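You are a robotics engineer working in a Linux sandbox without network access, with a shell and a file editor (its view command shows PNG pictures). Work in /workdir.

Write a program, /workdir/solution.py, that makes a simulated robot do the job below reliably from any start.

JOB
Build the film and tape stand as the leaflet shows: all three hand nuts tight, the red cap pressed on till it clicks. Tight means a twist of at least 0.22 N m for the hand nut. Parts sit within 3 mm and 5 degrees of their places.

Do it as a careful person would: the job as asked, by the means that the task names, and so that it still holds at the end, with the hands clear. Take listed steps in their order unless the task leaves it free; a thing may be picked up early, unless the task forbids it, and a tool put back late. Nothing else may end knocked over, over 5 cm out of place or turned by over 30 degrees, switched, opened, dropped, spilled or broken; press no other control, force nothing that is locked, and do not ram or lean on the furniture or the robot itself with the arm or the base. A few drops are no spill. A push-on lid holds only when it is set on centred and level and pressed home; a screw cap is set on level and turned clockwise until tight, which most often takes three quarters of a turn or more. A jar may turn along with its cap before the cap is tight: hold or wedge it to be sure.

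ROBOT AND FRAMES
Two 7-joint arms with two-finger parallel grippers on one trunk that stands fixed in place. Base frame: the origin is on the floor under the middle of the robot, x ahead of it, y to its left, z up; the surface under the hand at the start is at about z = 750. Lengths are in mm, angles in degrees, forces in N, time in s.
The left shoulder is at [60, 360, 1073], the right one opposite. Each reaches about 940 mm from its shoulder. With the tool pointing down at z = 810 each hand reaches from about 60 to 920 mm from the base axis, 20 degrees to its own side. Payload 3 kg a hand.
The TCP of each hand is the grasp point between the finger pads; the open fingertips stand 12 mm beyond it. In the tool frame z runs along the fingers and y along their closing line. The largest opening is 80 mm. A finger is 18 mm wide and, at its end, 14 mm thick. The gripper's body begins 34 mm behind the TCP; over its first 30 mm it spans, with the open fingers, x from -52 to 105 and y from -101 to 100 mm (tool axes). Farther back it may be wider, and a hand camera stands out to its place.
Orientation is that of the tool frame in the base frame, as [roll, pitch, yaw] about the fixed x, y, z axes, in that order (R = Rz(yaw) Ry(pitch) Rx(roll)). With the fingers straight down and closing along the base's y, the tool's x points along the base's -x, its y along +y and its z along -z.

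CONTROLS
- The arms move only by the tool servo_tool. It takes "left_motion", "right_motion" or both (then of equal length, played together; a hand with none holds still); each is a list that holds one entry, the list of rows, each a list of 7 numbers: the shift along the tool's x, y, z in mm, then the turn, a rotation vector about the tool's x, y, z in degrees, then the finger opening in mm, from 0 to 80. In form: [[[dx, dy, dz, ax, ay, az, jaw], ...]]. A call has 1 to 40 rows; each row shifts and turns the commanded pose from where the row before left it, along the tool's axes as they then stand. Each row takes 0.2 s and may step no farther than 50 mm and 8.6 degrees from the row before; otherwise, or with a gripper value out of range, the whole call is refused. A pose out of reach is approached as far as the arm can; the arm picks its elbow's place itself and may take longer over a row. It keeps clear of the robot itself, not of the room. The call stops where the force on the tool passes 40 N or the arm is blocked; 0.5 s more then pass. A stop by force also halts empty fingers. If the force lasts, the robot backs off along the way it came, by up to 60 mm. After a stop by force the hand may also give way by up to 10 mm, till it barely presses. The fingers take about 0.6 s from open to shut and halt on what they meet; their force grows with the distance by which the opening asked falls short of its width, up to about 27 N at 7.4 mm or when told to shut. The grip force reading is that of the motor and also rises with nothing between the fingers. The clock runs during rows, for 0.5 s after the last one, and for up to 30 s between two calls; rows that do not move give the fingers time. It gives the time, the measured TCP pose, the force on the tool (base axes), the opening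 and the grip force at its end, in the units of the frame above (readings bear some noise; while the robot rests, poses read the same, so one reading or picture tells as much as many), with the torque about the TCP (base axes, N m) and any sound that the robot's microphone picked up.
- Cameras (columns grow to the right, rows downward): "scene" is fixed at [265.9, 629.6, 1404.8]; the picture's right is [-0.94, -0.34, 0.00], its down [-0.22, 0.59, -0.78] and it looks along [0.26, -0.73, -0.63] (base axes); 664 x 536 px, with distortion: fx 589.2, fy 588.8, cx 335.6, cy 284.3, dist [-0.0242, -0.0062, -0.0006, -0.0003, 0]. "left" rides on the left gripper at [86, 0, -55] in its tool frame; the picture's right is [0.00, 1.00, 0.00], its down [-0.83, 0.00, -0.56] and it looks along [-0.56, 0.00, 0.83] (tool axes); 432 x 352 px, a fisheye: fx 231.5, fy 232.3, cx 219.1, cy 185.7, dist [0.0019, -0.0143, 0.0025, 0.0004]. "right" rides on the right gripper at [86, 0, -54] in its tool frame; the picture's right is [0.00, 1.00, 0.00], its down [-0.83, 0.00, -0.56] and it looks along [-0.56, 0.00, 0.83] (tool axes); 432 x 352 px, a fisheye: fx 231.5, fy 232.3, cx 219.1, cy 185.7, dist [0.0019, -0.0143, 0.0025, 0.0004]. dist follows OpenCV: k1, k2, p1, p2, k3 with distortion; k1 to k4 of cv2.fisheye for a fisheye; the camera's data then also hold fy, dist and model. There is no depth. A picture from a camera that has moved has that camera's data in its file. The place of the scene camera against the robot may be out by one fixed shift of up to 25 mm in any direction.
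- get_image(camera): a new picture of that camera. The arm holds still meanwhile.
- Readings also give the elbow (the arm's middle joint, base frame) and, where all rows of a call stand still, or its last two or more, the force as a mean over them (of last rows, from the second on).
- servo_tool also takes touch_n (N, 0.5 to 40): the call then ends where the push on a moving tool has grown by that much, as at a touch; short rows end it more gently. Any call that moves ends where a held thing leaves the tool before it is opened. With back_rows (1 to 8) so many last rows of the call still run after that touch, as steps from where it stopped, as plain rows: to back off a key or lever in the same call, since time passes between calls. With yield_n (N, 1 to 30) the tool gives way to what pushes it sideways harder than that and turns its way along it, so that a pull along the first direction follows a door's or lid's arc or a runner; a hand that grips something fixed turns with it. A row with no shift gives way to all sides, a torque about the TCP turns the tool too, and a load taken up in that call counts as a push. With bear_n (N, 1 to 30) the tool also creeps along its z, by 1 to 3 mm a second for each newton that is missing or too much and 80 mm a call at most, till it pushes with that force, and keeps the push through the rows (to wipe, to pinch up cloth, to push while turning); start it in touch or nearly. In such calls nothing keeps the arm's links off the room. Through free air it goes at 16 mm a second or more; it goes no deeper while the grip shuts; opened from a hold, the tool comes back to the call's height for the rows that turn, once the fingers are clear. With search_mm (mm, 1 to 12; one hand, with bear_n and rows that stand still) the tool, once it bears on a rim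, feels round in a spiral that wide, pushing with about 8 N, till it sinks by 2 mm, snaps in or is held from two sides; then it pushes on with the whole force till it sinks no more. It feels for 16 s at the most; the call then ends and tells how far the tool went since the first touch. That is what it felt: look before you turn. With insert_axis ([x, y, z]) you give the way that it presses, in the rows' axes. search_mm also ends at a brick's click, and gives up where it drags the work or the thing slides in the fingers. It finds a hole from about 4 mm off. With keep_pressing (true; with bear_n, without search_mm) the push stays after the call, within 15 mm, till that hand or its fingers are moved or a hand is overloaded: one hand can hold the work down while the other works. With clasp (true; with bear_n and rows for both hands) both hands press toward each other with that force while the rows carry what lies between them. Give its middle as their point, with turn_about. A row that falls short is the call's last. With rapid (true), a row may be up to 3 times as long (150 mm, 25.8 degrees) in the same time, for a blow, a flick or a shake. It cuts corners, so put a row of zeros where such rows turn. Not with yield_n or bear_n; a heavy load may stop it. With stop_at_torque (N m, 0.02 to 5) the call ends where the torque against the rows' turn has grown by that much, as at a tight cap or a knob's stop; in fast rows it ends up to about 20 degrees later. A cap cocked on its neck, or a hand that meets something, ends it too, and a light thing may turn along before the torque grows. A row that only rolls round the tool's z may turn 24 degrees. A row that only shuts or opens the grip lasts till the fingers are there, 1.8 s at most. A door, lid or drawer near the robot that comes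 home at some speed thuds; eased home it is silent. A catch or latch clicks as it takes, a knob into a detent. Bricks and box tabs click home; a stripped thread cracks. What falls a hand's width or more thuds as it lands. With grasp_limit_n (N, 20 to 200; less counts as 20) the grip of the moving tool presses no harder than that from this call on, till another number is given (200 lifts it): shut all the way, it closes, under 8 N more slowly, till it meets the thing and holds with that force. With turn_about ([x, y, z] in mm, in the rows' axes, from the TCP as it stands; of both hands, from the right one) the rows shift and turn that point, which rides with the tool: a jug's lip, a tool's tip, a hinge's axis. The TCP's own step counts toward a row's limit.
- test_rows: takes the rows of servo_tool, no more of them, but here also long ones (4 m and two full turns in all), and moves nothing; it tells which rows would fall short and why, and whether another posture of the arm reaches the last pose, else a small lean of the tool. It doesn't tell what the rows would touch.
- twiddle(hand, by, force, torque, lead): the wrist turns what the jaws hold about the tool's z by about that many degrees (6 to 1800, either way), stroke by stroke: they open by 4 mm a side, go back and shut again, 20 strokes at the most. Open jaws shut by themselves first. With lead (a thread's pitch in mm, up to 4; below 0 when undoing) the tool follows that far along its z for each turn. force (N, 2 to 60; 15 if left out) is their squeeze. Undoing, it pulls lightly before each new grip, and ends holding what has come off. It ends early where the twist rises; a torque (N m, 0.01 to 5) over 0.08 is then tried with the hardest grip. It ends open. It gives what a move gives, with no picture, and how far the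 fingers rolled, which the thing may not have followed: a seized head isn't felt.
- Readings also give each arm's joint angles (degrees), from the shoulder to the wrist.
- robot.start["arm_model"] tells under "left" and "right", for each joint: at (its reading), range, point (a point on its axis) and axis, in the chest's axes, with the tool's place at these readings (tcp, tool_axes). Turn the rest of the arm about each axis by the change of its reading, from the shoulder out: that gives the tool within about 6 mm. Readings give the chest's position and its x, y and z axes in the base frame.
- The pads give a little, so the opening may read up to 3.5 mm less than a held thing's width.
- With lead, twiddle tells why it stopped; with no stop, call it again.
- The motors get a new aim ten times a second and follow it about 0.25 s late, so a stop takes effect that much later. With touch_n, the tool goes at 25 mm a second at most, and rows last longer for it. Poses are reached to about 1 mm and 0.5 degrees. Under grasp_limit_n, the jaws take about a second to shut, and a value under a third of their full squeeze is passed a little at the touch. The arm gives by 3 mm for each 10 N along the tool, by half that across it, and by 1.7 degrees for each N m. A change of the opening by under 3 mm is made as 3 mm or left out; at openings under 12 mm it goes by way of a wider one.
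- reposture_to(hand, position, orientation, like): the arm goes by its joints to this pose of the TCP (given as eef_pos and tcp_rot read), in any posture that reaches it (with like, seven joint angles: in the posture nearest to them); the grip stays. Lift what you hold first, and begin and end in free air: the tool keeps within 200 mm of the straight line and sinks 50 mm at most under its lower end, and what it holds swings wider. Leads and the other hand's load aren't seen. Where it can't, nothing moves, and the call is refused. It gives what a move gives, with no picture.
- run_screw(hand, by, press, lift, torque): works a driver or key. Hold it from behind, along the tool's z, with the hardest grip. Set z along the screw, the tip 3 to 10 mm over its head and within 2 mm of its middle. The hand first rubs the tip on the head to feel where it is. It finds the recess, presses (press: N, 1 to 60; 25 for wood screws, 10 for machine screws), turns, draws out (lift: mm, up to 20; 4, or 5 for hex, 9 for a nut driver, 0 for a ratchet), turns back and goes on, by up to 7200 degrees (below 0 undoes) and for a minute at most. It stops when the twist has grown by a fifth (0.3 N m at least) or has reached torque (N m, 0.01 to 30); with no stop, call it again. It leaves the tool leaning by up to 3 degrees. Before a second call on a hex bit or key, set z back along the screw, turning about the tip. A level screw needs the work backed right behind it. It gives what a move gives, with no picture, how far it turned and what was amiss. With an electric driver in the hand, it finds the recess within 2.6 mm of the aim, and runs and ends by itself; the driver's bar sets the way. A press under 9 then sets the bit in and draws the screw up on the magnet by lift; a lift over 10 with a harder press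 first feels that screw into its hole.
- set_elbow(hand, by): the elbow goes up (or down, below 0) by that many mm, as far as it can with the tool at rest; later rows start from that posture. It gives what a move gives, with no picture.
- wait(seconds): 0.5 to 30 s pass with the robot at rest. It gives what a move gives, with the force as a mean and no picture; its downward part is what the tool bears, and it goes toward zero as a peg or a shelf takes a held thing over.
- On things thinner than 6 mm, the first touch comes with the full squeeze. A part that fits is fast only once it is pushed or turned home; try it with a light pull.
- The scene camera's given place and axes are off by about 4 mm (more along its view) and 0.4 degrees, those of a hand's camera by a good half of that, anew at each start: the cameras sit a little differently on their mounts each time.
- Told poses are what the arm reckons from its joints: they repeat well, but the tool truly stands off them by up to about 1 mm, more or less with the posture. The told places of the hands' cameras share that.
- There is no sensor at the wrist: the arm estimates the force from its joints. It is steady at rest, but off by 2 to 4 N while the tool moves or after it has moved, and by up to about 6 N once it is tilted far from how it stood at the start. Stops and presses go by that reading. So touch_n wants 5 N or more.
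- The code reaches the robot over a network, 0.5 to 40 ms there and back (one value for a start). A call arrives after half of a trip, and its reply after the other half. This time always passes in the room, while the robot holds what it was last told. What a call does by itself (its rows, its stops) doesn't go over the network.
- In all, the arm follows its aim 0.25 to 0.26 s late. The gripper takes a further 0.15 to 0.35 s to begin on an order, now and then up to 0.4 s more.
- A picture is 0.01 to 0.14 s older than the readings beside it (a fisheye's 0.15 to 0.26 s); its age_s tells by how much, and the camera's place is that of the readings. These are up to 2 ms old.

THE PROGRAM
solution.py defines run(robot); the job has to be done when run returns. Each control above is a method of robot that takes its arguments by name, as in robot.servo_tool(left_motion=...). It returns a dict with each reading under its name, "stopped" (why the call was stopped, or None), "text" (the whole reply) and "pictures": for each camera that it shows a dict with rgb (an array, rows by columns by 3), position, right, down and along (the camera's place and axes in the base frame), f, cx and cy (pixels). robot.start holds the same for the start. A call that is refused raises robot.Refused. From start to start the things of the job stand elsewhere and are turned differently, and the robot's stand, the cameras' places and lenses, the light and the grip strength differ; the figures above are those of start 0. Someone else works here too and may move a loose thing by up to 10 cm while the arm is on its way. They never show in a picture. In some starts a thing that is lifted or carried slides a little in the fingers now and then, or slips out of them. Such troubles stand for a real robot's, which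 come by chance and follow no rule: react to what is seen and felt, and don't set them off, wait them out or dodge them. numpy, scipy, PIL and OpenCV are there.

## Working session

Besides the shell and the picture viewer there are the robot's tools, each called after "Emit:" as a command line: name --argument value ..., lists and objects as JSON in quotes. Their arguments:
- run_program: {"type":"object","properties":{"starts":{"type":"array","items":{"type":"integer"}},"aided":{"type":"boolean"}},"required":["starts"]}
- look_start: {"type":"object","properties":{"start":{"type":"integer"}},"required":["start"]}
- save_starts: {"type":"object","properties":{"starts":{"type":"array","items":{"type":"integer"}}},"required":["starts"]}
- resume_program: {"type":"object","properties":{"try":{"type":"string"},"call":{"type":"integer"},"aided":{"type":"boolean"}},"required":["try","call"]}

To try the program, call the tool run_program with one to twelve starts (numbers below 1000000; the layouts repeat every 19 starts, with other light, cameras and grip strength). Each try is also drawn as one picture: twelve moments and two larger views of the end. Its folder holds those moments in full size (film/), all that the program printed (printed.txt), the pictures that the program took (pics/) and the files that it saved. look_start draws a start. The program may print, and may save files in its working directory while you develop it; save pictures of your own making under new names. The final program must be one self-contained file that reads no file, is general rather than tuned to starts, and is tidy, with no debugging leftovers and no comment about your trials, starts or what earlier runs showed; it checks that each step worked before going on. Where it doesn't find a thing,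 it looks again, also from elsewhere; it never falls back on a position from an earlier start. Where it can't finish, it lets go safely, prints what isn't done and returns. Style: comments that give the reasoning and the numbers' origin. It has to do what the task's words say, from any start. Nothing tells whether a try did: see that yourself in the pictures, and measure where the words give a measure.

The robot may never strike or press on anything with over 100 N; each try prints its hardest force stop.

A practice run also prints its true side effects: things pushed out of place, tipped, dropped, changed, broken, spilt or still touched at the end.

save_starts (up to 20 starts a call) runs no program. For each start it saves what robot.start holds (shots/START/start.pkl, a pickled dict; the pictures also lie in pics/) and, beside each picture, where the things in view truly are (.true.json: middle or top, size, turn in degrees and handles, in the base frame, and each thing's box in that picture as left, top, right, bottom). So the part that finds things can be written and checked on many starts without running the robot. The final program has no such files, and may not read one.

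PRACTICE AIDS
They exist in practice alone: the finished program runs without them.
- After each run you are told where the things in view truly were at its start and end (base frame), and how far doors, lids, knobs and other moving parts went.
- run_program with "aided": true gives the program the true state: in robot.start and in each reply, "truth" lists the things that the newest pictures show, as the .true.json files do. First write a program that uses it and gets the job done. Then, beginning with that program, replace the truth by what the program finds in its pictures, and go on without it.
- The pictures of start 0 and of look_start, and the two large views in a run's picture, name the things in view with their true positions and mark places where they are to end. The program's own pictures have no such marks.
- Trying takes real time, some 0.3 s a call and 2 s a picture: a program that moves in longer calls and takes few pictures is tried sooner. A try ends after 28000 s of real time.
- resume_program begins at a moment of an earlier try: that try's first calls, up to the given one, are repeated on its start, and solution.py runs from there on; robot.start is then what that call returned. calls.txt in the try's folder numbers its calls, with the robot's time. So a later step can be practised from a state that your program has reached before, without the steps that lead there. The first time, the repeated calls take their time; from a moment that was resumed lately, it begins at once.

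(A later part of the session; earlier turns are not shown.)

Emit:
run_program --starts '[92,93,95,96,97,98,99,100,101,102,103,104]'

```text
start 92: the program ran to its end; ended at 1304 s after 405 calls; force stops 0; side effects: none; picture: runs/047_start92/film.png
truly, at the start (base frame, mm): tape hub middle [573.0, 200.0, 782.0], turned -90.0 degrees; clear tape roll middle [640.0, 330.0, 780.0], turned 94.0 degrees; cover disc middle [563.0, -285.0, 765.0], turned -90.0 degrees; tape hub middle [508.0, 336.0, 782.0], turned -163.0 degrees; red tape roll middle [783.0, 308.0, 780.0], turned -11.0 degrees; cover disc middle [563.0, -409.0, 765.0], turned -90.0 degrees; brake pad middle [883.0, -361.0, 754.0], turned 75.0 degrees; film seat middle [741.0, -281.0, 766.0], turned 68.0 degrees; black film roll middle [719.0, -445.0, 806.0], turned 124.0 degrees; film cone middle [700.0, -107.0, 772.0], turned 162.0 degrees; brass spacer middle [702.0, -12.0, 763.0], turned -142.0 degrees; film guide middle [763.0, -340.0, 806.0], turned -90.0 degrees; pin cap middle [748.0, -10.0, 764.0], turned 130.0 degrees; hand nut middle [772.0, -85.0, 764.0], turned 84.0 degrees; hand nut middle [702.0, 158.0, 764.0], turned 15.0 degrees; hand nut middle [758.0, 152.0, 764.0], turned 126.0 degrees
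truly, at the end (base frame, mm): clear tape roll middle [572.0, 74.0, 793.0], turned 87.0 degrees; cover disc middle [573.0, -37.0, 828.0], turned -99.0 degrees; red tape roll middle [572.0, -37.0, 793.0], turned 18.0 degrees; cover disc middle [573.0, 75.0, 828.0], turned -107.0 degrees; brake pad middle [587.0, -168.0, 770.0], turned 84.0 degrees; film seat middle [587.0, -168.0, 784.0], turned 72.0 degrees; black film roll middle [587.0, -168.0, 829.0], turned 120.0 degrees; film cone middle [587.0, -168.0, 881.0], turned 161.0 degrees; brass spacer middle [587.0, -168.0, 905.0], turned -133.0 degrees; film guide middle [533.0, -118.0, 816.0], turned -41.0 degrees; pin cap middle [533.0, -118.0, 875.0], turned 141.0 degrees; hand nut middle [587.0, -168.0, 920.0], turned 62.0 degrees; hand nut middle [573.0, -37.0, 846.0], turned 23.0 degrees; hand nut middle [572.0, 75.0, 846.0], turned -53.0 degrees; teal t-shirt middle [371.0, -636.0, 787.0], its own corners (two of the hem, then the upper outer ends) [[370.0, -716.0, 752.0], [359.0, -642.0, 751.0], [464.0, -587.0, 751.0], [288.0, -690.0, 751.0]], the middle of its top edge [384.0, -552.0, 755.0], 19% lying open; washcloth middle [580.0, -598.0, 772.0], its own corners [[569.0, -646.0, 753.0], [641.0, -558.0, 753.0], [546.0, -577.0, 789.0], [487.0, -668.0, 753.0]], 28% lying open
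[16] END t 1303.8 calls 405 pics 121 cpu 71

start 93: the program ran to its end; ended at 1165 s after 346 calls; force stops 0; side effects: none; picture: runs/047_start93/film.png
truly, at the start (base frame, mm): tape hub middle [427.0, 93.0, 781.0], turned 177.0 degrees; clear tape roll middle [668.0, 228.0, 780.0], turned -90.0 degrees; cover disc middle [513.0, -385.0, 765.0], turned -90.0 degrees; tape hub middle [451.0, 267.0, 782.0], turned 116.0 degrees; red tape roll middle [668.0, 96.0, 780.0], turned -90.0 degrees; cover disc middle [507.0, -544.0, 765.0], turned 114.0 degrees; brake pad middle [809.0, -477.0, 754.0], turned 26.0 degrees; film seat middle [633.0, -445.0, 766.0], turned -90.0 degrees; black film roll middle [611.0, -567.0, 806.0], turned -4.0 degrees; film cone middle [623.0, -358.0, 772.0], turned -90.0 degrees; brass spacer middle [622.0, -165.0, 763.0], turned 71.0 degrees; film guide middle [713.0, -440.0, 806.0], turned -90.0 degrees; pin cap middle [724.0, -123.0, 764.0], turned -110.0 degrees; hand nut middle [708.0, -171.0, 764.0], turned -141.0 degrees; hand nut middle [662.0, -230.0, 764.0], turned -69.0 degrees; hand nut middle [671.0, -22.0, 764.0], turned 178.0 degrees
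truly, at the end (base frame, mm): clear tape roll middle [524.0, -24.0, 793.0], turned -86.0 degrees; cover disc middle [523.0, -137.0, 828.0], turned -75.0 degrees; red tape roll middle [523.0, -136.0, 793.0], turned 172.0 degrees; cover disc middle [523.0, -25.0, 828.0], turned 140.0 degrees; brake pad middle [537.0, -269.0, 770.0], turned 85.0 degrees; film seat middle [537.0, -268.0, 784.0], turned -95.0 degrees; black film roll middle [538.0, -268.0, 829.0], turned -4.0 degrees; film cone middle [537.0, -269.0, 881.0], turned -88.0 degrees; brass spacer middle [537.0, -269.0, 905.0], turned 53.0 degrees; film guide middle [483.0, -219.0, 816.0], turned -138.0 degrees; pin cap middle [483.0, -218.0, 875.0], turned -143.0 degrees; hand nut middle [523.0, -25.0, 846.0], turned -160.0 degrees; hand nut middle [537.0, -268.0, 920.0], turned -83.0 degrees; hand nut middle [523.0, -137.0, 846.0], turned 54.0 degrees; teal t-shirt middle [321.0, -736.0, 787.0], its own corners (two of the hem, then the upper outer ends) [[320.0, -816.0, 752.0], [309.0, -742.0, 751.0], [414.0, -687.0, 751.0], [238.0, -790.0, 751.0]], the middle of its top edge [334.0, -652.0, 755.0], 19% lying open; washcloth middle [530.0, -698.0, 772.0], its own corners [[519.0, -746.0, 753.0], [591.0, -658.0, 753.0], [496.0, -677.0, 789.0], [437.0, -768.0, 753.0]], 28% lying open
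[16] END t 1165.0 calls 346 pics 95 cpu 58

start 95: the program ran to its end; ended at 1326 s after 404 calls; force stops 0; side effects: none; picture: runs/047_start95/film.png
truly, at the start (base frame, mm): tape hub middle [494.0, 114.0, 782.0], turned 17.0 degrees; clear tape roll middle [643.0, 255.0, 780.0], turned -136.0 degrees; cover disc middle [513.0, -385.0, 765.0], turned -90.0 degrees; tape hub middle [468.0, 262.0, 782.0], turned 77.0 degrees; red tape roll middle [668.0, 96.0, 780.0], turned -90.0 degrees; cover disc middle [513.0, -509.0, 765.0], turned -90.0 degrees; brake pad middle [826.0, -410.0, 754.0], turned 131.0 degrees; film seat middle [809.0, -505.0, 760.0], turned 152.0 degrees; black film roll middle [665.0, -583.0, 804.0], turned -39.0 degrees; film cone middle [623.0, -358.0, 772.0], turned -90.0 degrees; brass spacer middle [696.0, -146.0, 763.0], turned 25.0 degrees; film guide middle [713.0, -440.0, 806.0], turned -90.0 degrees; pin cap middle [644.0, -158.0, 764.0], turned -131.0 degrees; hand nut middle [633.0, 5.0, 764.0], turned -90.0 degrees; hand nut middle [661.0, -236.0, 764.0], turned 102.0 degrees; hand nut middle [706.0, -50.0, 764.0], turned 162.0 degrees
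truly, at the end (base frame, mm): clear tape roll middle [522.0, -25.0, 793.0], turned -135.0 degrees; cover disc middle [522.0, -137.0, 828.0], turned -81.0 degrees; red tape roll middle [522.0, -137.0, 793.0], turned -59.0 degrees; cover disc middle [522.0, -25.0, 828.0], turned -78.0 degrees; brake pad middle [537.0, -268.0, 770.0], turned 54.0 degrees; film seat middle [537.0, -268.0, 784.0], turned 153.0 degrees; black film roll middle [537.0, -268.0, 829.0], turned -40.0 degrees; film cone middle [537.0, -268.0, 881.0], turned -89.0 degrees; brass spacer middle [537.0, -267.0, 905.0], turned 29.0 degrees; film guide middle [483.0, -217.0, 816.0], turned -138.0 degrees; pin cap middle [483.0, -218.0, 875.0], turned -122.0 degrees; hand nut middle [522.0, -25.0, 846.0], turned -104.0 degrees; hand nut middle [537.0, -268.0, 920.0], turned 82.0 degrees; hand nut middle [522.0, -137.0, 846.0], turned 77.0 degrees; teal t-shirt middle [321.0, -736.0, 787.0], its own corners (two of the hem, then the upper outer ends) [[321.0, -816.0, 752.0], [310.0, -742.0, 751.0], [415.0, -687.0, 751.0], [239.0, -790.0, 751.0]], the middle of its top edge [334.0, -652.0, 755.0], 19% lying open; washcloth middle [530.0, -698.0, 772.0], its own corners [[519.0, -746.0, 753.0], [591.0, -658.0, 753.0], [496.0, -677.0, 789.0], [437.0, -768.0, 753.0]], 28% lying open
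[16] END t 1326.0 calls 404 pics 99 cpu 60

start 96: the program ran to its end; ended at 1206 s after 356 calls; force stops 0; side effects: none; picture: runs/047_start96/film.png
truly, at the start (base frame, mm): tape hub middle [493.0, 206.0, 782.0], turned -170.0 degrees; clear tape roll middle [730.0, 335.0, 780.0], turned -88.0 degrees; cover disc middle [468.0, -286.0, 763.0], turned -68.0 degrees; tape hub middle [491.0, 345.0, 782.0], turned -58.0 degrees; red tape roll middle [718.0, 196.0, 780.0], turned -90.0 degrees; cover disc middle [563.0, -409.0, 765.0], turned -90.0 degrees; brake pad middle [760.0, -265.0, 760.0], turned -90.0 degrees; film seat middle [880.0, -357.0, 760.0], turned 73.0 degrees; black film roll middle [665.0, -454.0, 806.0], turned -159.0 degrees; film cone middle [703.0, -175.0, 772.0], turned 89.0 degrees; brass spacer middle [675.0, 57.0, 763.0], turned 80.0 degrees; film guide middle [763.0, -340.0, 806.0], turned -90.0 degrees; pin cap middle [755.0, -140.0, 764.0], turned 13.0 degrees; hand nut middle [733.0, 76.0, 764.0], turned 76.0 degrees; hand nut middle [692.0, -45.0, 764.0], turned 80.0 degrees; hand nut middle [687.0, -102.0, 764.0], turned 133.0 degrees
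truly, at the end (base frame, mm): clear tape roll middle [573.0, 75.0, 793.0], turned -84.0 degrees; cover disc middle [573.0, -37.0, 828.0], turned -131.0 degrees; red tape roll middle [572.0, -37.0, 793.0], turned 172.0 degrees; cover disc middle [573.0, 75.0, 828.0], turned -87.0 degrees; brake pad middle [587.0, -168.0, 770.0], turned -96.0 degrees; film seat middle [587.0, -168.0, 784.0], turned 177.0 degrees; black film roll middle [587.0, -169.0, 829.0], turned -161.0 degrees; film cone middle [587.0, -168.0, 881.0], turned 94.0 degrees; brass spacer middle [587.0, -169.0, 905.0], turned 60.0 degrees; film guide middle [532.0, -118.0, 816.0], turned -42.0 degrees; pin cap middle [533.0, -118.0, 875.0], turned -10.0 degrees; hand nut middle [573.0, -37.0, 846.0], turned 21.0 degrees; hand nut middle [573.0, 75.0, 846.0], turned 68.0 degrees; hand nut middle [587.0, -168.0, 920.0], turned 116.0 degrees; teal t-shirt middle [371.0, -636.0, 787.0], its own corners (two of the hem, then the upper outer ends) [[370.0, -716.0, 752.0], [359.0, -642.0, 751.0], [464.0, -587.0, 751.0], [288.0, -690.0, 751.0]], the middle of its top edge [384.0, -552.0, 755.0], 19% lying open; washcloth middle [580.0, -598.0, 772.0], its own corners [[569.0, -646.0, 753.0], [641.0, -558.0, 753.0], [546.0, -577.0, 789.0], [487.0, -668.0, 753.0]], 28% lying open
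[16] END t 1205.9 calls 356 pics 98 cpu 65

start 97: the program ran to its end; ended at 1171 s after 358 calls; force stops 0; side effects: none; picture: runs/047_start97/film.png
truly, at the start (base frame, mm): tape hub middle [584.0, 320.0, 782.0], turned 12.0 degrees; clear tape roll middle [768.0, 378.0, 780.0], turned -90.0 degrees; cover disc middle [522.0, -226.0, 763.0], turned -3.0 degrees; tape hub middle [569.0, 456.0, 781.0], turned 26.0 degrees; red tape roll middle [768.0, 246.0, 780.0], turned -90.0 degrees; cover disc middle [613.0, -359.0, 765.0], turned -90.0 degrees; brake pad middle [851.0, -372.0, 759.0], turned 91.0 degrees; film seat middle [733.0, -295.0, 766.0], turned -90.0 degrees; black film roll middle [739.0, -398.0, 806.0], turned 172.0 degrees; film cone middle [723.0, -208.0, 772.0], turned -90.0 degrees; brass spacer middle [769.0, -137.0, 763.0], turned 44.0 degrees; film guide middle [813.0, -290.0, 806.0], turned -90.0 degrees; pin cap middle [791.0, -87.0, 764.0], turned -161.0 degrees; hand nut middle [802.0, 37.0, 764.0], turned -159.0 degrees; hand nut middle [765.0, -39.0, 764.0], turned -134.0 degrees; hand nut middle [797.0, 120.0, 764.0], turned 15.0 degrees
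truly, at the end (base frame, mm): clear tape roll middle [623.0, 125.0, 793.0], turned -93.0 degrees; cover disc middle [622.0, 14.0, 828.0], turned -59.0 degrees; red tape roll middle [621.0, 14.0, 793.0], turned -176.0 degrees; cover disc middle [623.0, 125.0, 828.0], turned -92.0 degrees; brake pad middle [636.0, -117.0, 770.0], turned 29.0 degrees; film seat middle [636.0, -117.0, 784.0], turned -95.0 degrees; black film roll middle [636.0, -118.0, 829.0], turned 174.0 degrees; film cone middle [636.0, -117.0, 881.0], turned -91.0 degrees; brass spacer middle [636.0, -118.0, 905.0], turned 27.0 degrees; film guide middle [583.0, -68.0, 816.0], turned -44.0 degrees; pin cap middle [582.0, -68.0, 875.0], turned -153.0 degrees; hand nut middle [636.0, -118.0, 920.0], turned -164.0 degrees; hand nut middle [623.0, 125.0, 846.0], turned -142.0 degrees; hand nut middle [623.0, 13.0, 846.0], turned 10.0 degrees; teal t-shirt middle [421.0, -586.0, 787.0], its own corners (two of the hem, then the upper outer ends) [[420.0, -666.0, 752.0], [410.0, -592.0, 751.0], [514.0, -537.0, 751.0], [338.0, -640.0, 751.0]], the middle of its top edge [434.0, -503.0, 755.0], 19% lying open; washcloth middle [630.0, -548.0, 772.0], its own corners [[619.0, -596.0, 753.0], [691.0, -508.0, 753.0], [596.0, -527.0, 789.0], [537.0, -618.0, 753.0]], 28% lying open
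[16] END t 1171.5 calls 358 pics 98 cpu 57

start 98: the program ran to its end; ended at 1174 s after 351 calls; force stops 0; side effects: none; picture: runs/047_start98/film.png
truly, at the start (base frame, mm): tape hub middle [573.0, 150.0, 782.0], turned -90.0 degrees; clear tape roll middle [806.0, 303.0, 779.0], turned -5.0 degrees; cover disc middle [563.0, -335.0, 765.0], turned -90.0 degrees; tape hub middle [535.0, 324.0, 782.0], turned -49.0 degrees; red tape roll middle [713.0, 162.0, 780.0], turned 159.0 degrees; cover disc middle [563.0, -459.0, 765.0], turned -90.0 degrees; brake pad middle [872.0, -444.0, 754.0], turned -107.0 degrees; film seat middle [686.0, -429.0, 766.0], turned 170.0 degrees; black film roll middle [706.0, -517.0, 806.0], turned 15.0 degrees; film cone middle [684.0, -303.0, 772.0], turned -173.0 degrees; brass spacer middle [692.0, -154.0, 763.0], turned -29.0 degrees; film guide middle [763.0, -390.0, 806.0], turned -90.0 degrees; pin cap middle [756.0, 0.0, 764.0], turned -162.0 degrees; hand nut middle [686.0, -18.0, 764.0], turned 45.0 degrees; hand nut middle [674.0, 45.0, 764.0], turned 179.0 degrees; hand nut middle [724.0, -101.0, 764.0], turned 28.0 degrees
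truly, at the end (base frame, mm): clear tape roll middle [571.0, 25.0, 793.0], turned -3.0 degrees; cover disc middle [571.0, -87.0, 828.0], turned 169.0 degrees; red tape roll middle [572.0, -87.0, 793.0], turned -173.0 degrees; cover disc middle [572.0, 25.0, 828.0], turned -106.0 degrees; brake pad middle [586.0, -218.0, 770.0], turned 48.0 degrees; film seat middle [587.0, -218.0, 784.0], turned 170.0 degrees; black film roll middle [587.0, -218.0, 829.0], turned 12.0 degrees; film cone middle [587.0, -218.0, 881.0], turned -164.0 degrees; brass spacer middle [587.0, -218.0, 905.0], turned -28.0 degrees; film guide middle [532.0, -169.0, 816.0], turned -96.0 degrees; pin cap middle [533.0, -168.0, 875.0], turned 178.0 degrees; hand nut middle [571.0, 25.0, 846.0], turned 31.0 degrees; hand nut middle [587.0, -218.0, 920.0], turned 165.0 degrees; hand nut middle [572.0, -87.0, 846.0], turned 18.0 degrees; teal t-shirt middle [371.0, -686.0, 787.0], its own corners (two of the hem, then the upper outer ends) [[370.0, -766.0, 752.0], [359.0, -692.0, 751.0], [464.0, -637.0, 751.0], [288.0, -740.0, 751.0]], the middle of its top edge [384.0, -602.0, 755.0], 19% lying open; washcloth middle [580.0, -648.0, 772.0], its own corners [[569.0, -696.0, 753.0], [641.0, -608.0, 753.0], [546.0, -627.0, 789.0], [487.0, -718.0, 753.0]], 28% lying open
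[16] END t 1173.9 calls 351 pics 96 cpu 54

start 99: the program ran to its end; ended at 1192 s after 365 calls; force stops 0; side effects: none; picture: runs/047_start99/film.png
truly, at the start (base frame, mm): tape hub middle [523.0, 200.0, 782.0], turned -90.0 degrees; clear tape roll middle [721.0, 335.0, 780.0], turned -21.0 degrees; cover disc middle [513.0, -285.0, 765.0], turned -90.0 degrees; tape hub middle [454.0, 400.0, 781.0], turned 78.0 degrees; red tape roll middle [685.0, 194.0, 780.0], turned -171.0 degrees; cover disc middle [513.0, -409.0, 765.0], turned -90.0 degrees; brake pad middle [653.0, -339.0, 760.0], turned 17.0 degrees; film seat middle [737.0, -412.0, 766.0], turned -9.0 degrees; black film roll middle [612.0, -463.0, 806.0], turned 62.0 degrees; film cone middle [623.0, -258.0, 772.0], turned -90.0 degrees; brass spacer middle [661.0, -11.0, 763.0], turned -102.0 degrees; film guide middle [713.0, -340.0, 806.0], turned -90.0 degrees; pin cap middle [718.0, -150.0, 764.0], turned -39.0 degrees; hand nut middle [709.0, -16.0, 764.0], turned 133.0 degrees; hand nut middle [714.0, -83.0, 764.0], turned 127.0 degrees; hand nut middle [630.0, -162.0, 764.0], turned -107.0 degrees
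truly, at the end (base frame, mm): tape hub middle [521.0, 76.0, 792.0], turned -88.0 degrees; clear tape roll middle [521.0, 76.0, 793.0], turned -18.0 degrees; cover disc middle [522.0, -37.0, 828.0], turned -180.0 degrees; tape hub middle [522.0, -36.0, 792.0], turned 101.0 degrees; red tape roll middle [522.0, -37.0, 793.0], turned 101.0 degrees; cover disc middle [522.0, 75.0, 828.0], turned -73.0 degrees; brake pad middle [537.0, -167.0, 770.0], turned 12.0 degrees; film seat middle [537.0, -168.0, 784.0], turned -2.0 degrees; black film roll middle [536.0, -168.0, 829.0], turned 64.0 degrees; film cone middle [536.0, -168.0, 881.0], turned -88.0 degrees; brass spacer middle [536.0, -168.0, 905.0], turned -97.0 degrees; film guide middle [482.0, -117.0, 816.0], turned -39.0 degrees; pin cap middle [482.0, -118.0, 875.0], turned -48.0 degrees; hand nut middle [522.0, -37.0, 846.0], turned 75.0 degrees; hand nut middle [522.0, 75.0, 846.0], turned 113.0 degrees; hand nut middle [537.0, -168.0, 920.0], turned -132.0 degrees
[16] END t 1192.2 calls 365 pics 99 cpu 63

start 100: the program ran to its end; ended at 1403 s after 468 calls; force stops 0; side effects: none; picture: runs/047_start100/film.png
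truly, at the start (base frame, mm): tape hub middle [417.0, 121.0, 780.0], turned -47.0 degrees; clear tape roll middle [681.0, 241.0, 780.0], turned -68.0 degrees; cover disc middle [513.0, -385.0, 765.0], turned -90.0 degrees; tape hub middle [480.0, 293.0, 782.0], turned -150.0 degrees; red tape roll middle [668.0, 96.0, 780.0], turned -90.0 degrees; cover disc middle [513.0, -509.0, 765.0], turned -90.0 degrees; brake pad middle [710.0, -365.0, 760.0], turned -90.0 degrees; film seat middle [786.0, -502.0, 760.0], turned -24.0 degrees; black film roll middle [608.0, -545.0, 806.0], turned -84.0 degrees; film cone middle [623.0, -358.0, 772.0], turned -90.0 degrees; brass spacer middle [703.0, -306.0, 763.0], turned -54.0 degrees; film guide middle [713.0, -440.0, 806.0], turned -90.0 degrees; pin cap middle [709.0, -169.0, 764.0], turned 127.0 degrees; hand nut middle [690.0, -246.0, 764.0], turned -52.0 degrees; hand nut middle [709.0, -64.0, 764.0], turned -44.0 degrees; hand nut middle [680.0, 8.0, 764.0], turned -86.0 degrees
truly, at the end (base frame, mm): tape hub middle [521.0, -26.0, 792.0], turned -42.0 degrees; clear tape roll middle [521.0, -26.0, 793.0], turned -65.0 degrees; cover disc middle [521.0, -138.0, 828.0], turned -75.0 degrees; tape hub middle [521.0, -137.0, 792.0], turned -115.0 degrees; red tape roll middle [521.0, -138.0, 793.0], turned -170.0 degrees; cover disc middle [522.0, -26.0, 828.0], turned -68.0 degrees; brake pad middle [535.0, -268.0, 770.0], turned -126.0 degrees; film seat middle [535.0, -269.0, 784.0], turned -23.0 degrees; black film roll middle [536.0, -269.0, 829.0], turned -87.0 degrees; film cone middle [535.0, -268.0, 881.0], turned -90.0 degrees; brass spacer middle [535.0, -269.0, 905.0], turned -54.0 degrees; film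 guide middle [481.0, -219.0, 816.0], turned -141.0 degrees; pin cap middle [481.0, -218.0, 875.0], turned 120.0 degrees; hand nut middle [521.0, -137.0, 846.0], turned -1.0 degrees; hand nut middle [535.0, -268.0, 920.0], turned -67.0 degrees; hand nut middle [522.0, -25.0, 846.0], turned -103.0 degrees
[8] ! STOP c 189 stopped in row 4 (right hand): the held thing left the tool; the commanded pose is now the measured one
[8] the right hand was stopped in row 4 (right hand): the held thing left the tool; the commanded pose is now the measured one
[9] ! STOP c 277 stopped in row 7 (right hand): the held thing left the tool; the commanded pose is now the measured one
[9] the right hand was stopped in row 7 (right hand): the held thing left the tool; the commanded pose is now the measured one
[16] END t 1402.8 calls 468 pics 147 cpu 78

start 101: the program ran to its end; ended at 1233 s after 394 calls; force stops 0; side effects: none; picture: runs/047_start101/film.png
truly, at the start (base frame, mm): tape hub middle [476.0, 307.0, 782.0], turned -26.0 degrees; clear tape roll middle [652.0, 454.0, 780.0], turned -76.0 degrees; cover disc middle [502.0, -181.0, 765.0], turned -177.0 degrees; tape hub middle [502.0, 464.0, 782.0], turned -60.0 degrees; red tape roll middle [656.0, 302.0, 780.0], turned 15.0 degrees; cover disc middle [513.0, -309.0, 765.0], turned -90.0 degrees; brake pad middle [811.0, -283.0, 754.0], turned -175.0 degrees; film seat middle [614.0, -249.0, 766.0], turned -175.0 degrees; black film roll middle [626.0, -354.0, 806.0], turned -114.0 degrees; film cone middle [623.0, -158.0, 772.0], turned -90.0 degrees; brass spacer middle [629.0, 1.0, 763.0], turned 56.0 degrees; film guide middle [713.0, -240.0, 806.0], turned -90.0 degrees; pin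 cap middle [621.0, 168.0, 764.0], turned -19.0 degrees; hand nut middle [690.0, 136.0, 764.0], turned 33.0 degrees; hand nut middle [672.0, 66.0, 764.0], turned 172.0 degrees; hand nut middle [717.0, -22.0, 764.0], turned 159.0 degrees
truly, at the end (base frame, mm): tape hub middle [522.0, 174.0, 792.0], turned -32.0 degrees; clear tape roll middle [522.0, 174.0, 793.0], turned -73.0 degrees; cover disc middle [522.0, 63.0, 828.0], turned 97.0 degrees; tape hub middle [522.0, 63.0, 792.0], turned -32.0 degrees; red tape roll middle [521.0, 62.0, 793.0], turned -77.0 degrees; cover disc middle [522.0, 175.0, 828.0], turned -110.0 degrees; brake pad middle [537.0, -68.0, 770.0], turned 158.0 degrees; film seat middle [537.0, -68.0, 784.0], turned -175.0 degrees; black film roll middle [537.0, -67.0, 829.0], turned -115.0 degrees; film cone middle [537.0, -68.0, 881.0], turned -90.0 degrees; brass spacer middle [536.0, -68.0, 905.0], turned 63.0 degrees; film guide middle [483.0, -19.0, 816.0], turned -33.0 degrees; pin cap middle [483.0, -18.0, 875.0], turned -28.0 degrees; hand nut middle [522.0, 175.0, 846.0], turned 17.0 degrees; hand nut middle [522.0, 63.0, 846.0], turned 158.0 degrees; hand nut middle [537.0, -68.0, 920.0], turned 139.0 degrees
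[11] ! STOP c 232 stopped in row 7 (right hand): the arm was blocked; the commanded pose is now the measured one
[11] the right hand was stopped in row 7 (right hand): the arm was blocked; the commanded pose is now the measured one
[16] END t 1233.1 calls 394 pics 113 cpu 64

start 102: the program ran to its end; ended at 1199 s after 387 calls; force stops 0; side effects: none; picture: runs/047_start102/film.png
truly, at the start (base frame, mm): tape hub middle [594.0, 304.0, 782.0], turned -25.0 degrees; clear tape roll middle [739.0, 399.0, 780.0], turned 88.0 degrees; cover disc middle [516.0, -234.0, 763.0], turned -162.0 degrees; tape hub middle [586.0, 439.0, 782.0], turned -115.0 degrees; red tape roll middle [768.0, 246.0, 780.0], turned -90.0 degrees; cover disc middle [611.0, -384.0, 765.0], turned 71.0 degrees; brake pad middle [901.0, -259.0, 754.0], turned 94.0 degrees; film seat middle [844.0, -372.0, 766.0], turned 32.0 degrees; black film roll middle [725.0, -384.0, 806.0], turned 105.0 degrees; film cone middle [723.0, -208.0, 772.0], turned -90.0 degrees; brass spacer middle [760.0, -34.0, 763.0], turned -162.0 degrees; film guide middle [813.0, -290.0, 806.0], turned -90.0 degrees; pin cap middle [776.0, -105.0, 764.0], turned -127.0 degrees; hand nut middle [820.0, 61.0, 764.0], turned -26.0 degrees; hand nut middle [779.0, 139.0, 764.0], turned -90.0 degrees; hand nut middle [715.0, 2.0, 764.0], turned 87.0 degrees
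truly, at the end (base frame, mm): clear tape roll middle [622.0, 126.0, 793.0], turned 83.0 degrees; cover disc middle [623.0, 13.0, 828.0], turned 142.0 degrees; red tape roll middle [624.0, 13.0, 793.0], turned -59.0 degrees; cover disc middle [622.0, 125.0, 828.0], turned 48.0 degrees; brake pad middle [637.0, -118.0, 770.0], turned 52.0 degrees; film seat middle [637.0, -118.0, 784.0], turned 36.0 degrees; black film roll middle [637.0, -118.0, 829.0], turned 108.0 degrees; film cone middle [637.0, -118.0, 881.0], turned -91.0 degrees; brass spacer middle [637.0, -117.0, 905.0], turned -164.0 degrees; film guide middle [582.0, -68.0, 816.0], turned -45.0 degrees; pin cap middle [583.0, -68.0, 875.0], turned -107.0 degrees; hand nut middle [622.0, 125.0, 846.0], turned -22.0 degrees; hand nut middle [622.0, 13.0, 846.0], turned -139.0 degrees; hand nut middle [637.0, -118.0, 920.0], turned 75.0 degrees; teal t-shirt middle [421.0, -586.0, 787.0], its own corners (two of the hem, then the upper outer ends) [[420.0, -666.0, 752.0], [410.0, -592.0, 751.0], [514.0, -537.0, 751.0], [338.0, -640.0, 751.0]], the middle of its top edge [434.0, -503.0, 755.0], 19% lying open; washcloth middle [630.0, -548.0, 772.0], its own corners [[619.0, -596.0, 753.0], [691.0, -508.0, 753.0], [596.0, -527.0, 789.0], [537.0, -618.0, 753.0]], 28% lying open
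[16] END t 1198.6 calls 387 pics 103 cpu 65

start 103: the program ran to its end; ended at 1623 s after 561 calls; force stops 1, the hardest at 40 N; side effects: none; picture: runs/047_start103/film.png
truly, at the start (base frame, mm): tape hub middle [623.0, 200.0, 782.0], turned -90.0 degrees; clear tape roll middle [732.0, 349.0, 780.0], turned -166.0 degrees; cover disc middle [613.0, -285.0, 765.0], turned -90.0 degrees; tape hub middle [526.0, 325.0, 781.0], turned -58.0 degrees; red tape roll middle [768.0, 196.0, 780.0], turned -90.0 degrees; cover disc middle [613.0, -409.0, 765.0], turned -90.0 degrees; brake pad middle [940.0, -326.0, 754.0], turned 131.0 degrees; film seat middle [733.0, -345.0, 766.0], turned -90.0 degrees; black film roll middle [752.0, -465.0, 806.0], turned 77.0 degrees; film cone middle [723.0, -258.0, 772.0], turned -90.0 degrees; brass spacer middle [764.0, -164.0, 763.0], turned -7.0 degrees; film guide middle [813.0, -340.0, 806.0], turned -90.0 degrees; pin cap middle [714.0, 16.0, 764.0], turned -25.0 degrees; hand nut middle [757.0, 110.0, 764.0], turned 159.0 degrees; hand nut middle [766.0, -14.0, 764.0], turned -80.0 degrees; hand nut middle [820.0, -51.0, 764.0], turned -90.0 degrees
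truly, at the end (base frame, mm): clear tape roll middle [623.0, 76.0, 793.0], turned -169.0 degrees; cover disc middle [623.0, -37.0, 828.0], turned 6.0 degrees; red tape roll middle [623.0, -37.0, 793.0], turned -69.0 degrees; cover disc middle [623.0, 75.0, 828.0], turned -89.0 degrees; brake pad middle [637.0, -169.0, 770.0], turned 78.0 degrees; film seat middle [637.0, -169.0, 784.0], turned -90.0 degrees; black film roll middle [638.0, -169.0, 829.0], turned -42.0 degrees; film cone middle [637.0, -168.0, 881.0], turned -88.0 degrees; brass spacer middle [637.0, -167.0, 905.0], turned -12.0 degrees; film guide middle [583.0, -119.0, 816.0], turned -85.0 degrees; pin cap middle [583.0, -118.0, 875.0], turned -82.0 degrees; hand nut middle [623.0, -37.0, 846.0], turned 144.0 degrees; hand nut middle [623.0, 75.0, 846.0], turned -92.0 degrees; hand nut middle [637.0, -168.0, 920.0], turned -121.0 degrees; teal t-shirt middle [421.0, -636.0, 787.0], its own corners (two of the hem, then the upper outer ends) [[421.0, -716.0, 752.0], [410.0, -642.0, 751.0], [515.0, -587.0, 751.0], [339.0, -690.0, 751.0]], the middle of its top edge [434.0, -552.0, 755.0], 19% lying open; washcloth middle [630.0, -598.0, 772.0], its own corners [[619.0, -646.0, 753.0], [691.0, -558.0, 753.0], [596.0, -577.0, 789.0], [537.0, -668.0, 753.0]], 28% lying open
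[0] ! STOP c 67 stopped in row 6 (right hand): the held thing left the tool; the commanded pose is now the measured one
[0] the black film roll did not come up
[0] ! STOP c 133 stopped in row 8 (right hand): the force on the tool passed its limit at 40 N (the readings are from after the
[9] ! STOP c 318 stopped in row 8 (right hand): the held thing left the tool; the commanded pose is now the measured one
[9] the right hand was stopped in row 8 (right hand): the held thing left the tool; the commanded pose is now the measured one
[16] END t 1623.1 calls 561 pics 168 cpu 124

start 104: the program ran to its end; ended at 1401 s after 467 calls; force stops 0; side effects: none; picture: runs/047_start104/film.png
truly, at the start (base frame, mm): tape hub middle [523.0, 150.0, 782.0], turned -90.0 degrees; clear tape roll middle [723.0, 293.0, 780.0], turned 40.0 degrees; cover disc middle [513.0, -335.0, 765.0], turned -90.0 degrees; tape hub middle [489.0, 328.0, 782.0], turned 45.0 degrees; red tape roll middle [668.0, 146.0, 780.0], turned -90.0 degrees; cover disc middle [513.0, -459.0, 765.0], turned -90.0 degrees; brake pad middle [710.0, -315.0, 760.0], turned -90.0 degrees; film seat middle [813.0, -439.0, 760.0], turned -156.0 degrees; black film roll middle [652.0, -500.0, 806.0], turned 13.0 degrees; film cone middle [703.0, -93.0, 772.0], turned 159.0 degrees; brass spacer middle [703.0, -196.0, 763.0], turned -94.0 degrees; film guide middle [713.0, -390.0, 806.0], turned -90.0 degrees; pin cap middle [643.0, -85.0, 764.0], turned -103.0 degrees; hand nut middle [637.0, 34.0, 764.0], turned 61.0 degrees; hand nut middle [694.0, 7.0, 764.0], turned 71.0 degrees; hand nut middle [623.0, -230.0, 764.0], turned 19.0 degrees
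truly, at the end (base frame, mm): tape hub middle [522.0, 25.0, 792.0], turned -78.0 degrees; clear tape roll middle [522.0, 25.0, 793.0], turned 73.0 degrees; cover disc middle [522.0, -86.0, 828.0], turned 171.0 degrees; red tape roll middle [523.0, -86.0, 793.0], turned -87.0 degrees; cover disc middle [522.0, 25.0, 828.0], turned -70.0 degrees; brake pad middle [537.0, -218.0, 770.0], turned -82.0 degrees; film seat middle [537.0, -218.0, 784.0], turned -154.0 degrees; black film roll middle [537.0, -218.0, 829.0], turned 11.0 degrees; film cone middle [536.0, -218.0, 881.0], turned 164.0 degrees; brass spacer middle [536.0, -217.0, 905.0], turned -95.0 degrees; film guide middle [483.0, -167.0, 816.0], turned -36.0 degrees; pin cap middle [482.0, -168.0, 875.0], turned -70.0 degrees; hand nut middle [522.0, -87.0, 846.0], turned 57.0 degrees; hand nut middle [522.0, 25.0, 846.0], turned -15.0 degrees; hand nut middle [537.0, -218.0, 920.0], turned 10.0 degrees; teal t-shirt middle [321.0, -686.0, 787.0], its own corners (two of the hem, then the upper outer ends) [[320.0, -766.0, 752.0], [309.0, -692.0, 751.0], [414.0, -637.0, 751.0], [238.0, -740.0, 751.0]], the middle of its top edge [334.0, -602.0, 755.0], 19% lying open
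[4] ! STOP c 121 stopped in row 8 (left hand): the held thing left the tool; the commanded pose is now the measured one
[4] the left hand was stopped in row 8 (left hand): the held thing left the tool; the commanded pose is now the measured one
[13] ! STOP c 336 stopped in row 9 (left hand): the held thing left the tool; the commanded pose is now the measured one
[13] the left hand was stopped in row 9 (left hand): the held thing left the tool; the commanded pose is now the measured one
[16] END t 1400.5 calls 467 pics 144 cpu 91
```

```bash
cd /workdir; W=190 dev/lg 047_start101 11 12 | head -50; echo; W=190 dev/lg 047_start103 0 1 | head -90
```

```text
STEP 11 pin cap pin t=440 c226 cpu=30 resume@225
! STOP c 232 stopped in row 7 (right hand): the arm was blocked; the commanded pose is now the measured one
    r t=462 c232 move [ 379.3 -414.  1070.1] y23 F[2.4 1.2 0.4] w39.1 g0.2  arm was blocked; the commanded pose is now the measured one 
the right hand was stopped in row 7 (right hand): the arm was blocked; the commanded pose is now the measured one
    r t=463 c233 jaw [ 379.3 -414.2 1070.1] y23 F[2.4 1.1 0.5] w39.1 g0.1  
    r t=464 c234 jaw [ 379.3 -414.2 1070.1] y23 F[2.4 1.1 0.5] w39.1 g0.1  
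  base v66 [522.   60.6 766.   -0.2] 
  base v67 [522.   60.5 766.   -0.3] 
  base v68 [521.9  61.5 765.9  -0.4] 
RISE None
  reposture None
SURVEY 5 of 5 [] 
    [('hand nut', 671, 67, 766), ('hand nut', 690, 136, 765), ('hand nut', 715, -21, 765), ('pin cap', 622, 167, 763), ('brass spacer', 630, -2, 759)]
  grip v85 left pin cap m=[621.7 167.3 763.6] ax=[0. 0.] r=1.20 tcp=[621.7 167.3 773.4] yaw=-171 lean=[-3.3 19.7] w17 spare=137
    l t=549 c281 touch [621.7 166.3 774.3] y-171 F[0.4 0.4 0.5] w39.3 g0.0  
    l t=550 c282 jaw [621.7 166.3 774.3] y-171 F[0.5 0.2 1. ] w16.5 g37.2  
  load v86 foot=[ 6.2  0.7 16.4] ax=[-19.6   0.2] r=0.91
  rest [327.5  63.6 767.4] y-158 lean[-7.7 18.5] tilt 0
  load v87 foot=[ 6.2  0.6 16.4] ax=[-19.5   0.2] r=1.15
    l t=565 c288 touch [327.5  63.1 767.6] y-158 F[-0.4  0.2 -0.2] w16.5 g37.4  T
    l t=567 c289 jaw [327.5  63.1 767.6] y-158 F[-0.1  0.  -0.7] w39.5 g0.0  
SETDOWN pin cap m=[328.   62.5 757.6] ax=[0.1 0.2] r=0.00
  grip v88 left pin cap m=[327.8  62.7 757.3] ax=[0. 0.] r=0.00 tcp=[327.8  62.7 764.8] yaw=-157 lean=[ 0. -0.] w17 spare=388
    l t=574 c294 touch [327.8  62.9 764.9] y-157 F[-0.3 -1.2  0.2] w39.5 g0.1  
    l t=575 c295 jaw [327.8  62.9 765. ] y-157 F[-0.4 -1.3  0.5] w16.7 g36.6  
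  load v89 foot=[-0.1  0.3 14.5] ax=[-0.2 -0.2] r=1.01
  load v90 foot=[-0.1  0.6 14.4] ax=[-0.1 -0.2] r=0.93
  base v90 [522.9  58.8 766.   -0.3] 
    l t=586 c301 touch [483.3 -18.5 882.7] y-183 F[0.4 0.5 2.1] w16.7 g36.6  T
    l t=587 c302 jaw [483.3 -18.5 882.7] y-183 F[-0.1  0.3  1.7] w32.7 g0.2  
    l t=589 c304 jaw [482.3 -18.9 922.8] y-183 F[ 0.1 -0.8 -1.7] w0.0 g28.8  
    l t=592 c306 touch [482.1 -19.5 897.6] y-183 F[-0.6  0.9  0.8] w0.0 g28.4  T
    l t=594 c307 bear [482.4 -19.4 897.3] y-183 F[-2.7  1.9 12.8] w0.0 g28.5  
    l t=596 c308 bear [482.1 -19.3 896.2] y-183 F[-6.6  5.3 20.3] w0.0 g28.4  snap
  base v91 [523.3  58.9 765.9  -0.3] 
RISE -1.1

BEGIN [624.1 -40.1 766.2  -0.1] [array([ 1.7,  1.8, -0.6,  0.3, -0.1,  0.1]), array([-1.6,  0.4,  5. ,  0.2,  0.1, -0.1])] [858.4 -39.8   0.1  28.1] 16 c 40
STEP 0 brake pad film t=61 c40 cpu=6 resume@39
  grip v19 right film guide m=[ 813.1 -340.1  806.4] ax=[-0.  0.] r=1.19 tcp=[ 813.1 -340.1  852.4] yaw=4 lean=[-0. -0.] w21 spare=50
    r t=74 c44 touch [ 812.7 -340.3  852.7] y4 F[-1.1 -0.3  0.8] w42.9 g0.1  
    r t=76 c45 jaw [ 812.6 -340.3  852.8] y3 F[-1.2 -0.5  0.7] w21.3 g29.4  
  load v20 foot=[-0.7  0.9 96.7] ax=[ 0.1 -0.1] r=1.14
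  rest [ 427.4 -320.6  846.9] y7 lean[-0.1  0.1] tilt 0
  load v21 foot=[-1.1  0.6 96.8] ax=[ 0.3 -0.3] r=1.16
    r t=86 c51 touch [ 427.8 -319.8  847. ] y7 F[-1.4  0.2  0.3] w21.3 g28.7  T
    r t=88 c52 jaw [ 427.8 -319.8  847. ] y7 F[-1.7  0.5  0.6] w43.3 g0.0  
SETDOWN film guide m=[ 428.5 -319.5  800.2] ax=[-0.2 -0.1] r=0.00
    r t=101 c57 touch [ 925.  -373.5  771.4] y174 F[-0.6  0.5  4.5] w80.2 g0.1  
  grip v24 right black film roll m=[ 753.3 -465.3  805.2] ax=[-0.  0.] r=1.22 tcp=[ 753.3 -465.3  856.4] yaw=163 lean=[ 0. -0.] w55 spare=103
    r t=117 c65 touch [ 753.6 -465.3  856.8] y163 F[ 1.1  1.3 -0.8] w77.1 g0.1  
    r t=119 c66 jaw [ 753.6 -465.5  856.8] y163 F[ 1.3  1.2 -0.8] w55.5 g29.2  
! STOP c 67 stopped in row 6 (right hand): the held thi LEFT
    r t=120 c67 move [ 753.1 -465.1  904.9] y163 F[-1.4  1.2 -1.6] w45.6 g0.1  LEFT
  load v25 foot=[ -0.4  -0.6 101.4] ax=[-0.   0.7] r=0.11
the black film roll did not come up
    r t=122 c69 jaw [ 753.3 -465.3  904.7] y163 F[-0.8  1.4 -1.4] w0.0 g21.0  
    r t=123 c70 jaw [ 753.3 -465.3  904.7] y163 F[-0.7  1.3 -1.7] w54.3 g0.1  
  base v26 [624.7 -40.4 766.   -0.2] 
  base v27 [624.  -39.8 766.1  -0. ] 
  base v28 [624.1 -39.7 766.1  -0.3] 
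RISE None
  anyway v[34, 30, 35, 31] [ 745.  -524.7  800. ] -> black film roll m=[ 755.5 -535.2  777.1] ax=[-0.7 57.3] r=1.20 t89 e297
  anyway v[34, 33, 31] [ 525.  -629.7  756. ] -> black film roll m=[ 495.2 -686.   775.9] ax=[-51.4 -23.7] r=0.31 t81 e-15
  anyway v[34, 30, 31, 35] [ 770.  -614.7  756. ] -> black film roll m=[ 746.5 -553.   799.6] ax=[-17.9  35.6] r=0.82 t44 e14
  anyway v[45, 46, 47, 48, 49] [ 755.5 -535.2  777.1] -> black film roll m=[ 755.8 -534.9  776.4] ax=[-1.1 57.3] r=1.08 t90 e366
SURVEY 16 of 16 [] 
    [('red tape roll', 768, 197, 779), ('cover disc', 614, -409, 764), ('cover disc', 614, -285, 764), ('tape hub', 623, 200, 781), ('tape hub', 526, 325, 779), ('clear tape roll', 731, 350,
  grip v50 right brake pad m=[ 933.8 -373.6  754.7] ax=[-0.  0.] r=1.21 tcp=[ 933.8 -373.6  766.7] yaw=181 lean=[  0.7 -32. ] w38 spare=4
    r t=252 c125 touch [ 933.  -373.7  766.9] y181 F[-0.3  0.2  0.7] w69.2 g0.1  
    r t=254 c126 jaw [ 933.1 -374.   767.2] y181 F[ 1.   0.2 -0.2] w39.1 g14.3  
  load v51 foot=[-8.7  0.4 15.3] ax=[30.4 -0.1] r=0.62
  rest [415.2 -37.9 767.6] y127 lean[-25.5 -19.4] tilt 0
    JOINTS [10.3, 31.9, 39.4, 129.7, -67.1, 57.5, -26.1] []
  load v52 foot=[-8.6  0.  14.9] ax=[30.4 -0. ] r=0.60
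    JOINTS [11.5, 34.4, 37.9, 128.8, -69.2, 57.2, -24.4] []
! STOP c 133 stopped in row 8 (right hand): the force on the tool passed its limit at 40 N (the readings are from after the
    JOINTS [12.2, 35.8, 37.0, 128.1, -70.3, 57.0, -23.5] []
    r t=272 c133 touch [414.7 -37.5 767.4] y127 F[-0.2 -0.8  1. ] w37.6 g15.6  after the stop); the commanded pose is now the measured one 
    JOINTS [12.2, 35.8, 37.0, 128.1, -70.4, 57.0, -23.5] []
    r t=274 c134 jaw [414.7 -37.5 767.4] y127 F[ 0.3 -1.  -0.2] w68.8 g0.1  
    JOINTS [10.0, 30.2, 39.7, 130.3, -65.8, 57.2, -27.2] []
SETDOWN brake pad m=[415.  -38.  754.2] ax=[ 0.2 -0.2] r=0.00
  grip v53 right brake pad m=[416.2 -37.8 753.9] ax=[-0.  0.] r=0.00 tcp=[416.2 -37.8 762.9] yaw=129 lean=[ 0. -0.] w38 spare=310
    r t=281 c139 touch [416.7 -38.1 763.2] y129 F[-2.5  0.5  0.6] w68.8 g0.0  
    r t=282 c140 jaw [416.8 -38.2 763.3] y129 F[-2.2 -1.3  5.1] w40.3 g16.2  
  load v54 foot=[-0.7 -0.  13.3] ax=[-0.2  0.2] r=0.72
  load v55 foot=[-0.7 -0.1 13.1] ax=[-0.3  0.4] r=0.76
  base v55 [623.4 -40.5 766.   -0.1] 
    r t=294 c147 touch [ 636.4 -171.4  938.3] y126 F[-1.4  0.9 -2.5] w38.0 g15.3  T
    r t=297 c149 touch [ 641.6 -167.8  938.5] y127 F[ 1.5  2.2 -1.5] w37.6 g16.7  T
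    r t=301 c151 touch [ 638.7 -168.2  938.5] y126 F[ 0.7  1.2 -0.8] w37.6 g16.3  T
    r t=309 c152 search [ 637.1 -168.4  937.1] y126 F[-0.1 -0.2 -1.3] w37.2 g17.2  TWO
  load v56 foot=[-0.9 -0.2 12.4] ax=[-0.8  0.4] r=0.73
    r t=310 c154 jaw [ 637.1 -168.5  937.1] y126 F[-0.3 -0.1 -1.5] w54.0 g0.1  
  base v57 [623.9 -40.  766.   -0.3] 
RISE -2.4
```

View /workdir/runs/047_start103/film.png

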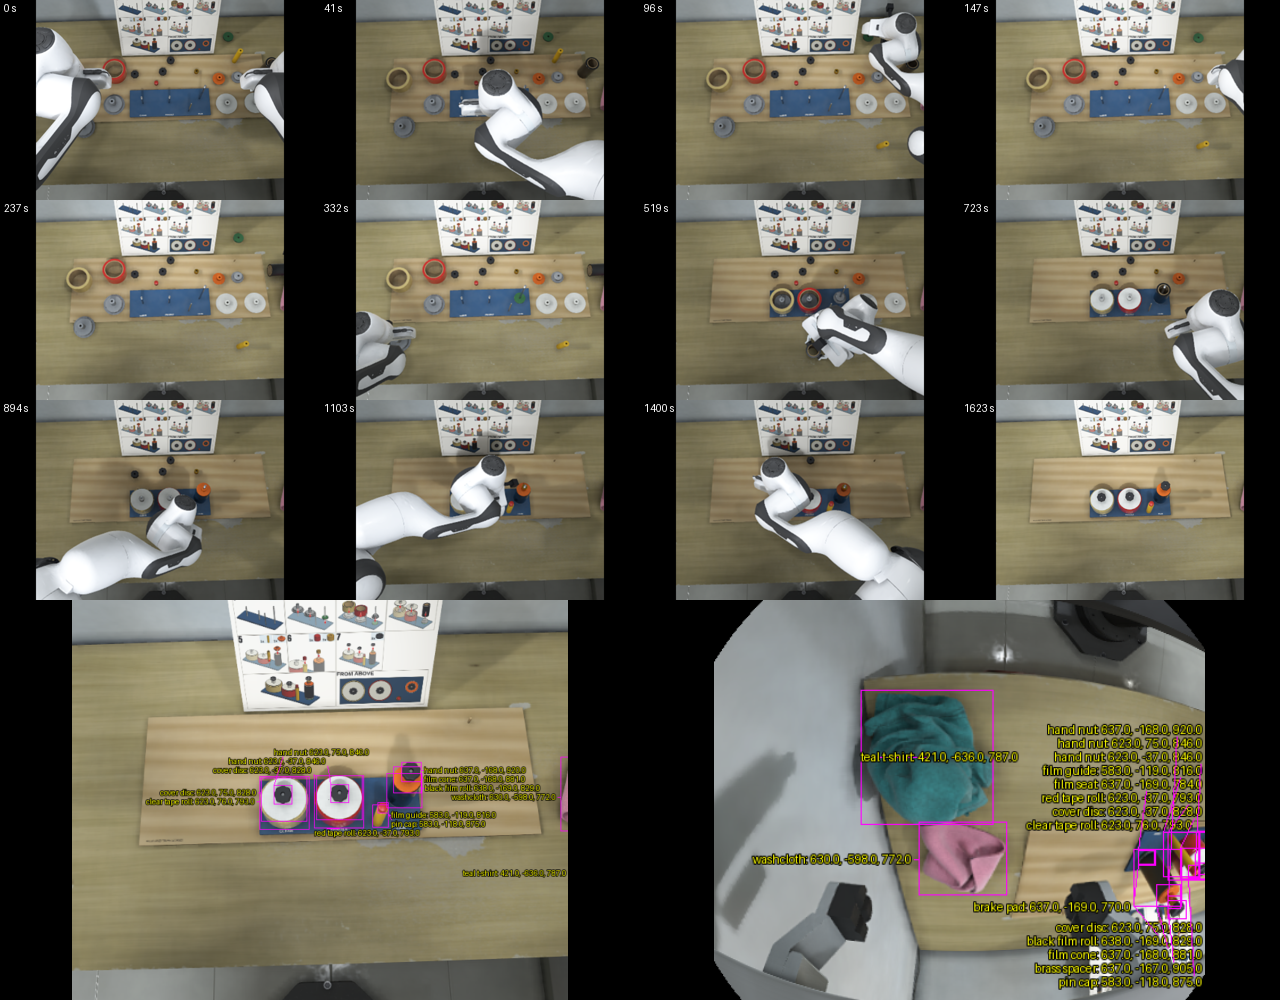

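```bash
cd /workdir && sed -n '224,236p' runs/047_start101/calls.txt | cut -c1-420; W=190 dev/lg 047_start101 10 11; ls runs/047_start101 runs/047_start101/film; grep -c JOINTS runs/047_*/log.txt
```

```text
224 438.5 s servo_tool
225 440.2 s servo_tool
226 440.2 s get_image
227 446.4 s servo_tool
228 447.5 s servo_tool
229 452.6 s servo_tool
230 452.7 s get_image
231 458.4 s servo_tool
232 461.6 s servo_tool
233 462.8 s servo_tool
234 463.9 s servo_tool
235 464.6 s servo_tool
236 468.7 s servo_tool
STEP 10 film cone film t=413 c211 cpu=28 resume@210
  grip v61 right film cone m=[ 621.9 -156.   772. ] ax=[0. 0.] r=1.16 tcp=[ 621.9 -156.   787.5] yaw=-10 lean=[ 0. -0.] w20 spare=200
    r t=421 c215 touch [ 620.5 -156.9  786.8] y-10 F[ 0.1 -0.3  0.7] w42.0 g0.1  
    r t=422 c216 jaw [ 621.2 -156.3  787.3] y-10 F[-0.4 -0.5  2.3] w21.1 g37.4  
  load v62 foot=[-0.8  1.1 30.9] ax=[0.1 0.2] r=0.93
  load v63 foot=[-0.9  1.4 31.2] ax=[0.  0.2] r=0.93
  base v63 [521.5  61.8 765.9  -0.2] 
    r t=435 c222 touch [534.4 -67.7 895.8] y-9 F[0.9 0.7 5. ] w21.1 g36.9  
    r t=437 c223 jaw [534.3 -67.7 895.8] y-9 F[1.7 1.  1.2] w35.9 g0.0  
  base v64 [521.5  61.  765.9  -0.2] 
RISE -1.1
runs/047_start101:
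calls.txt
film
film.png
log.txt
overview.pkl
pics
printed.txt
solution.py
state113.pkl
state130.pkl
state145.pkl
state165.pkl
state180.pkl
state195.pkl
state210.pkl
state225.pkl
state310.pkl
state330.pkl
state350.pkl
state370.pkl
state40.pkl
state61.pkl
state78.pkl
state96.pkl
views.pkl

runs/047_start101/film:
00_0s.png
01_40s.png
02_73s.png
03_116s.png
04_177s.png
05_232s.png
06_331s.png
07_413s.png
08_574s.png
09_926s.png
10_1049s.png
11_1233s.png
runs/047_start100/log.txt:0
runs/047_start101/log.txt:0
runs/047_start102/log.txt:0
runs/047_start103/log.txt:7
runs/047_start104/log.txt:0
runs/047_start92/log.txt:0
runs/047_start93/log.txt:0
runs/047_start95/log.txt:0
runs/047_start96/log.txt:0
runs/047_start97/log.txt:0
runs/047_start98/log.txt:0
runs/047_start99/log.txt:0
```

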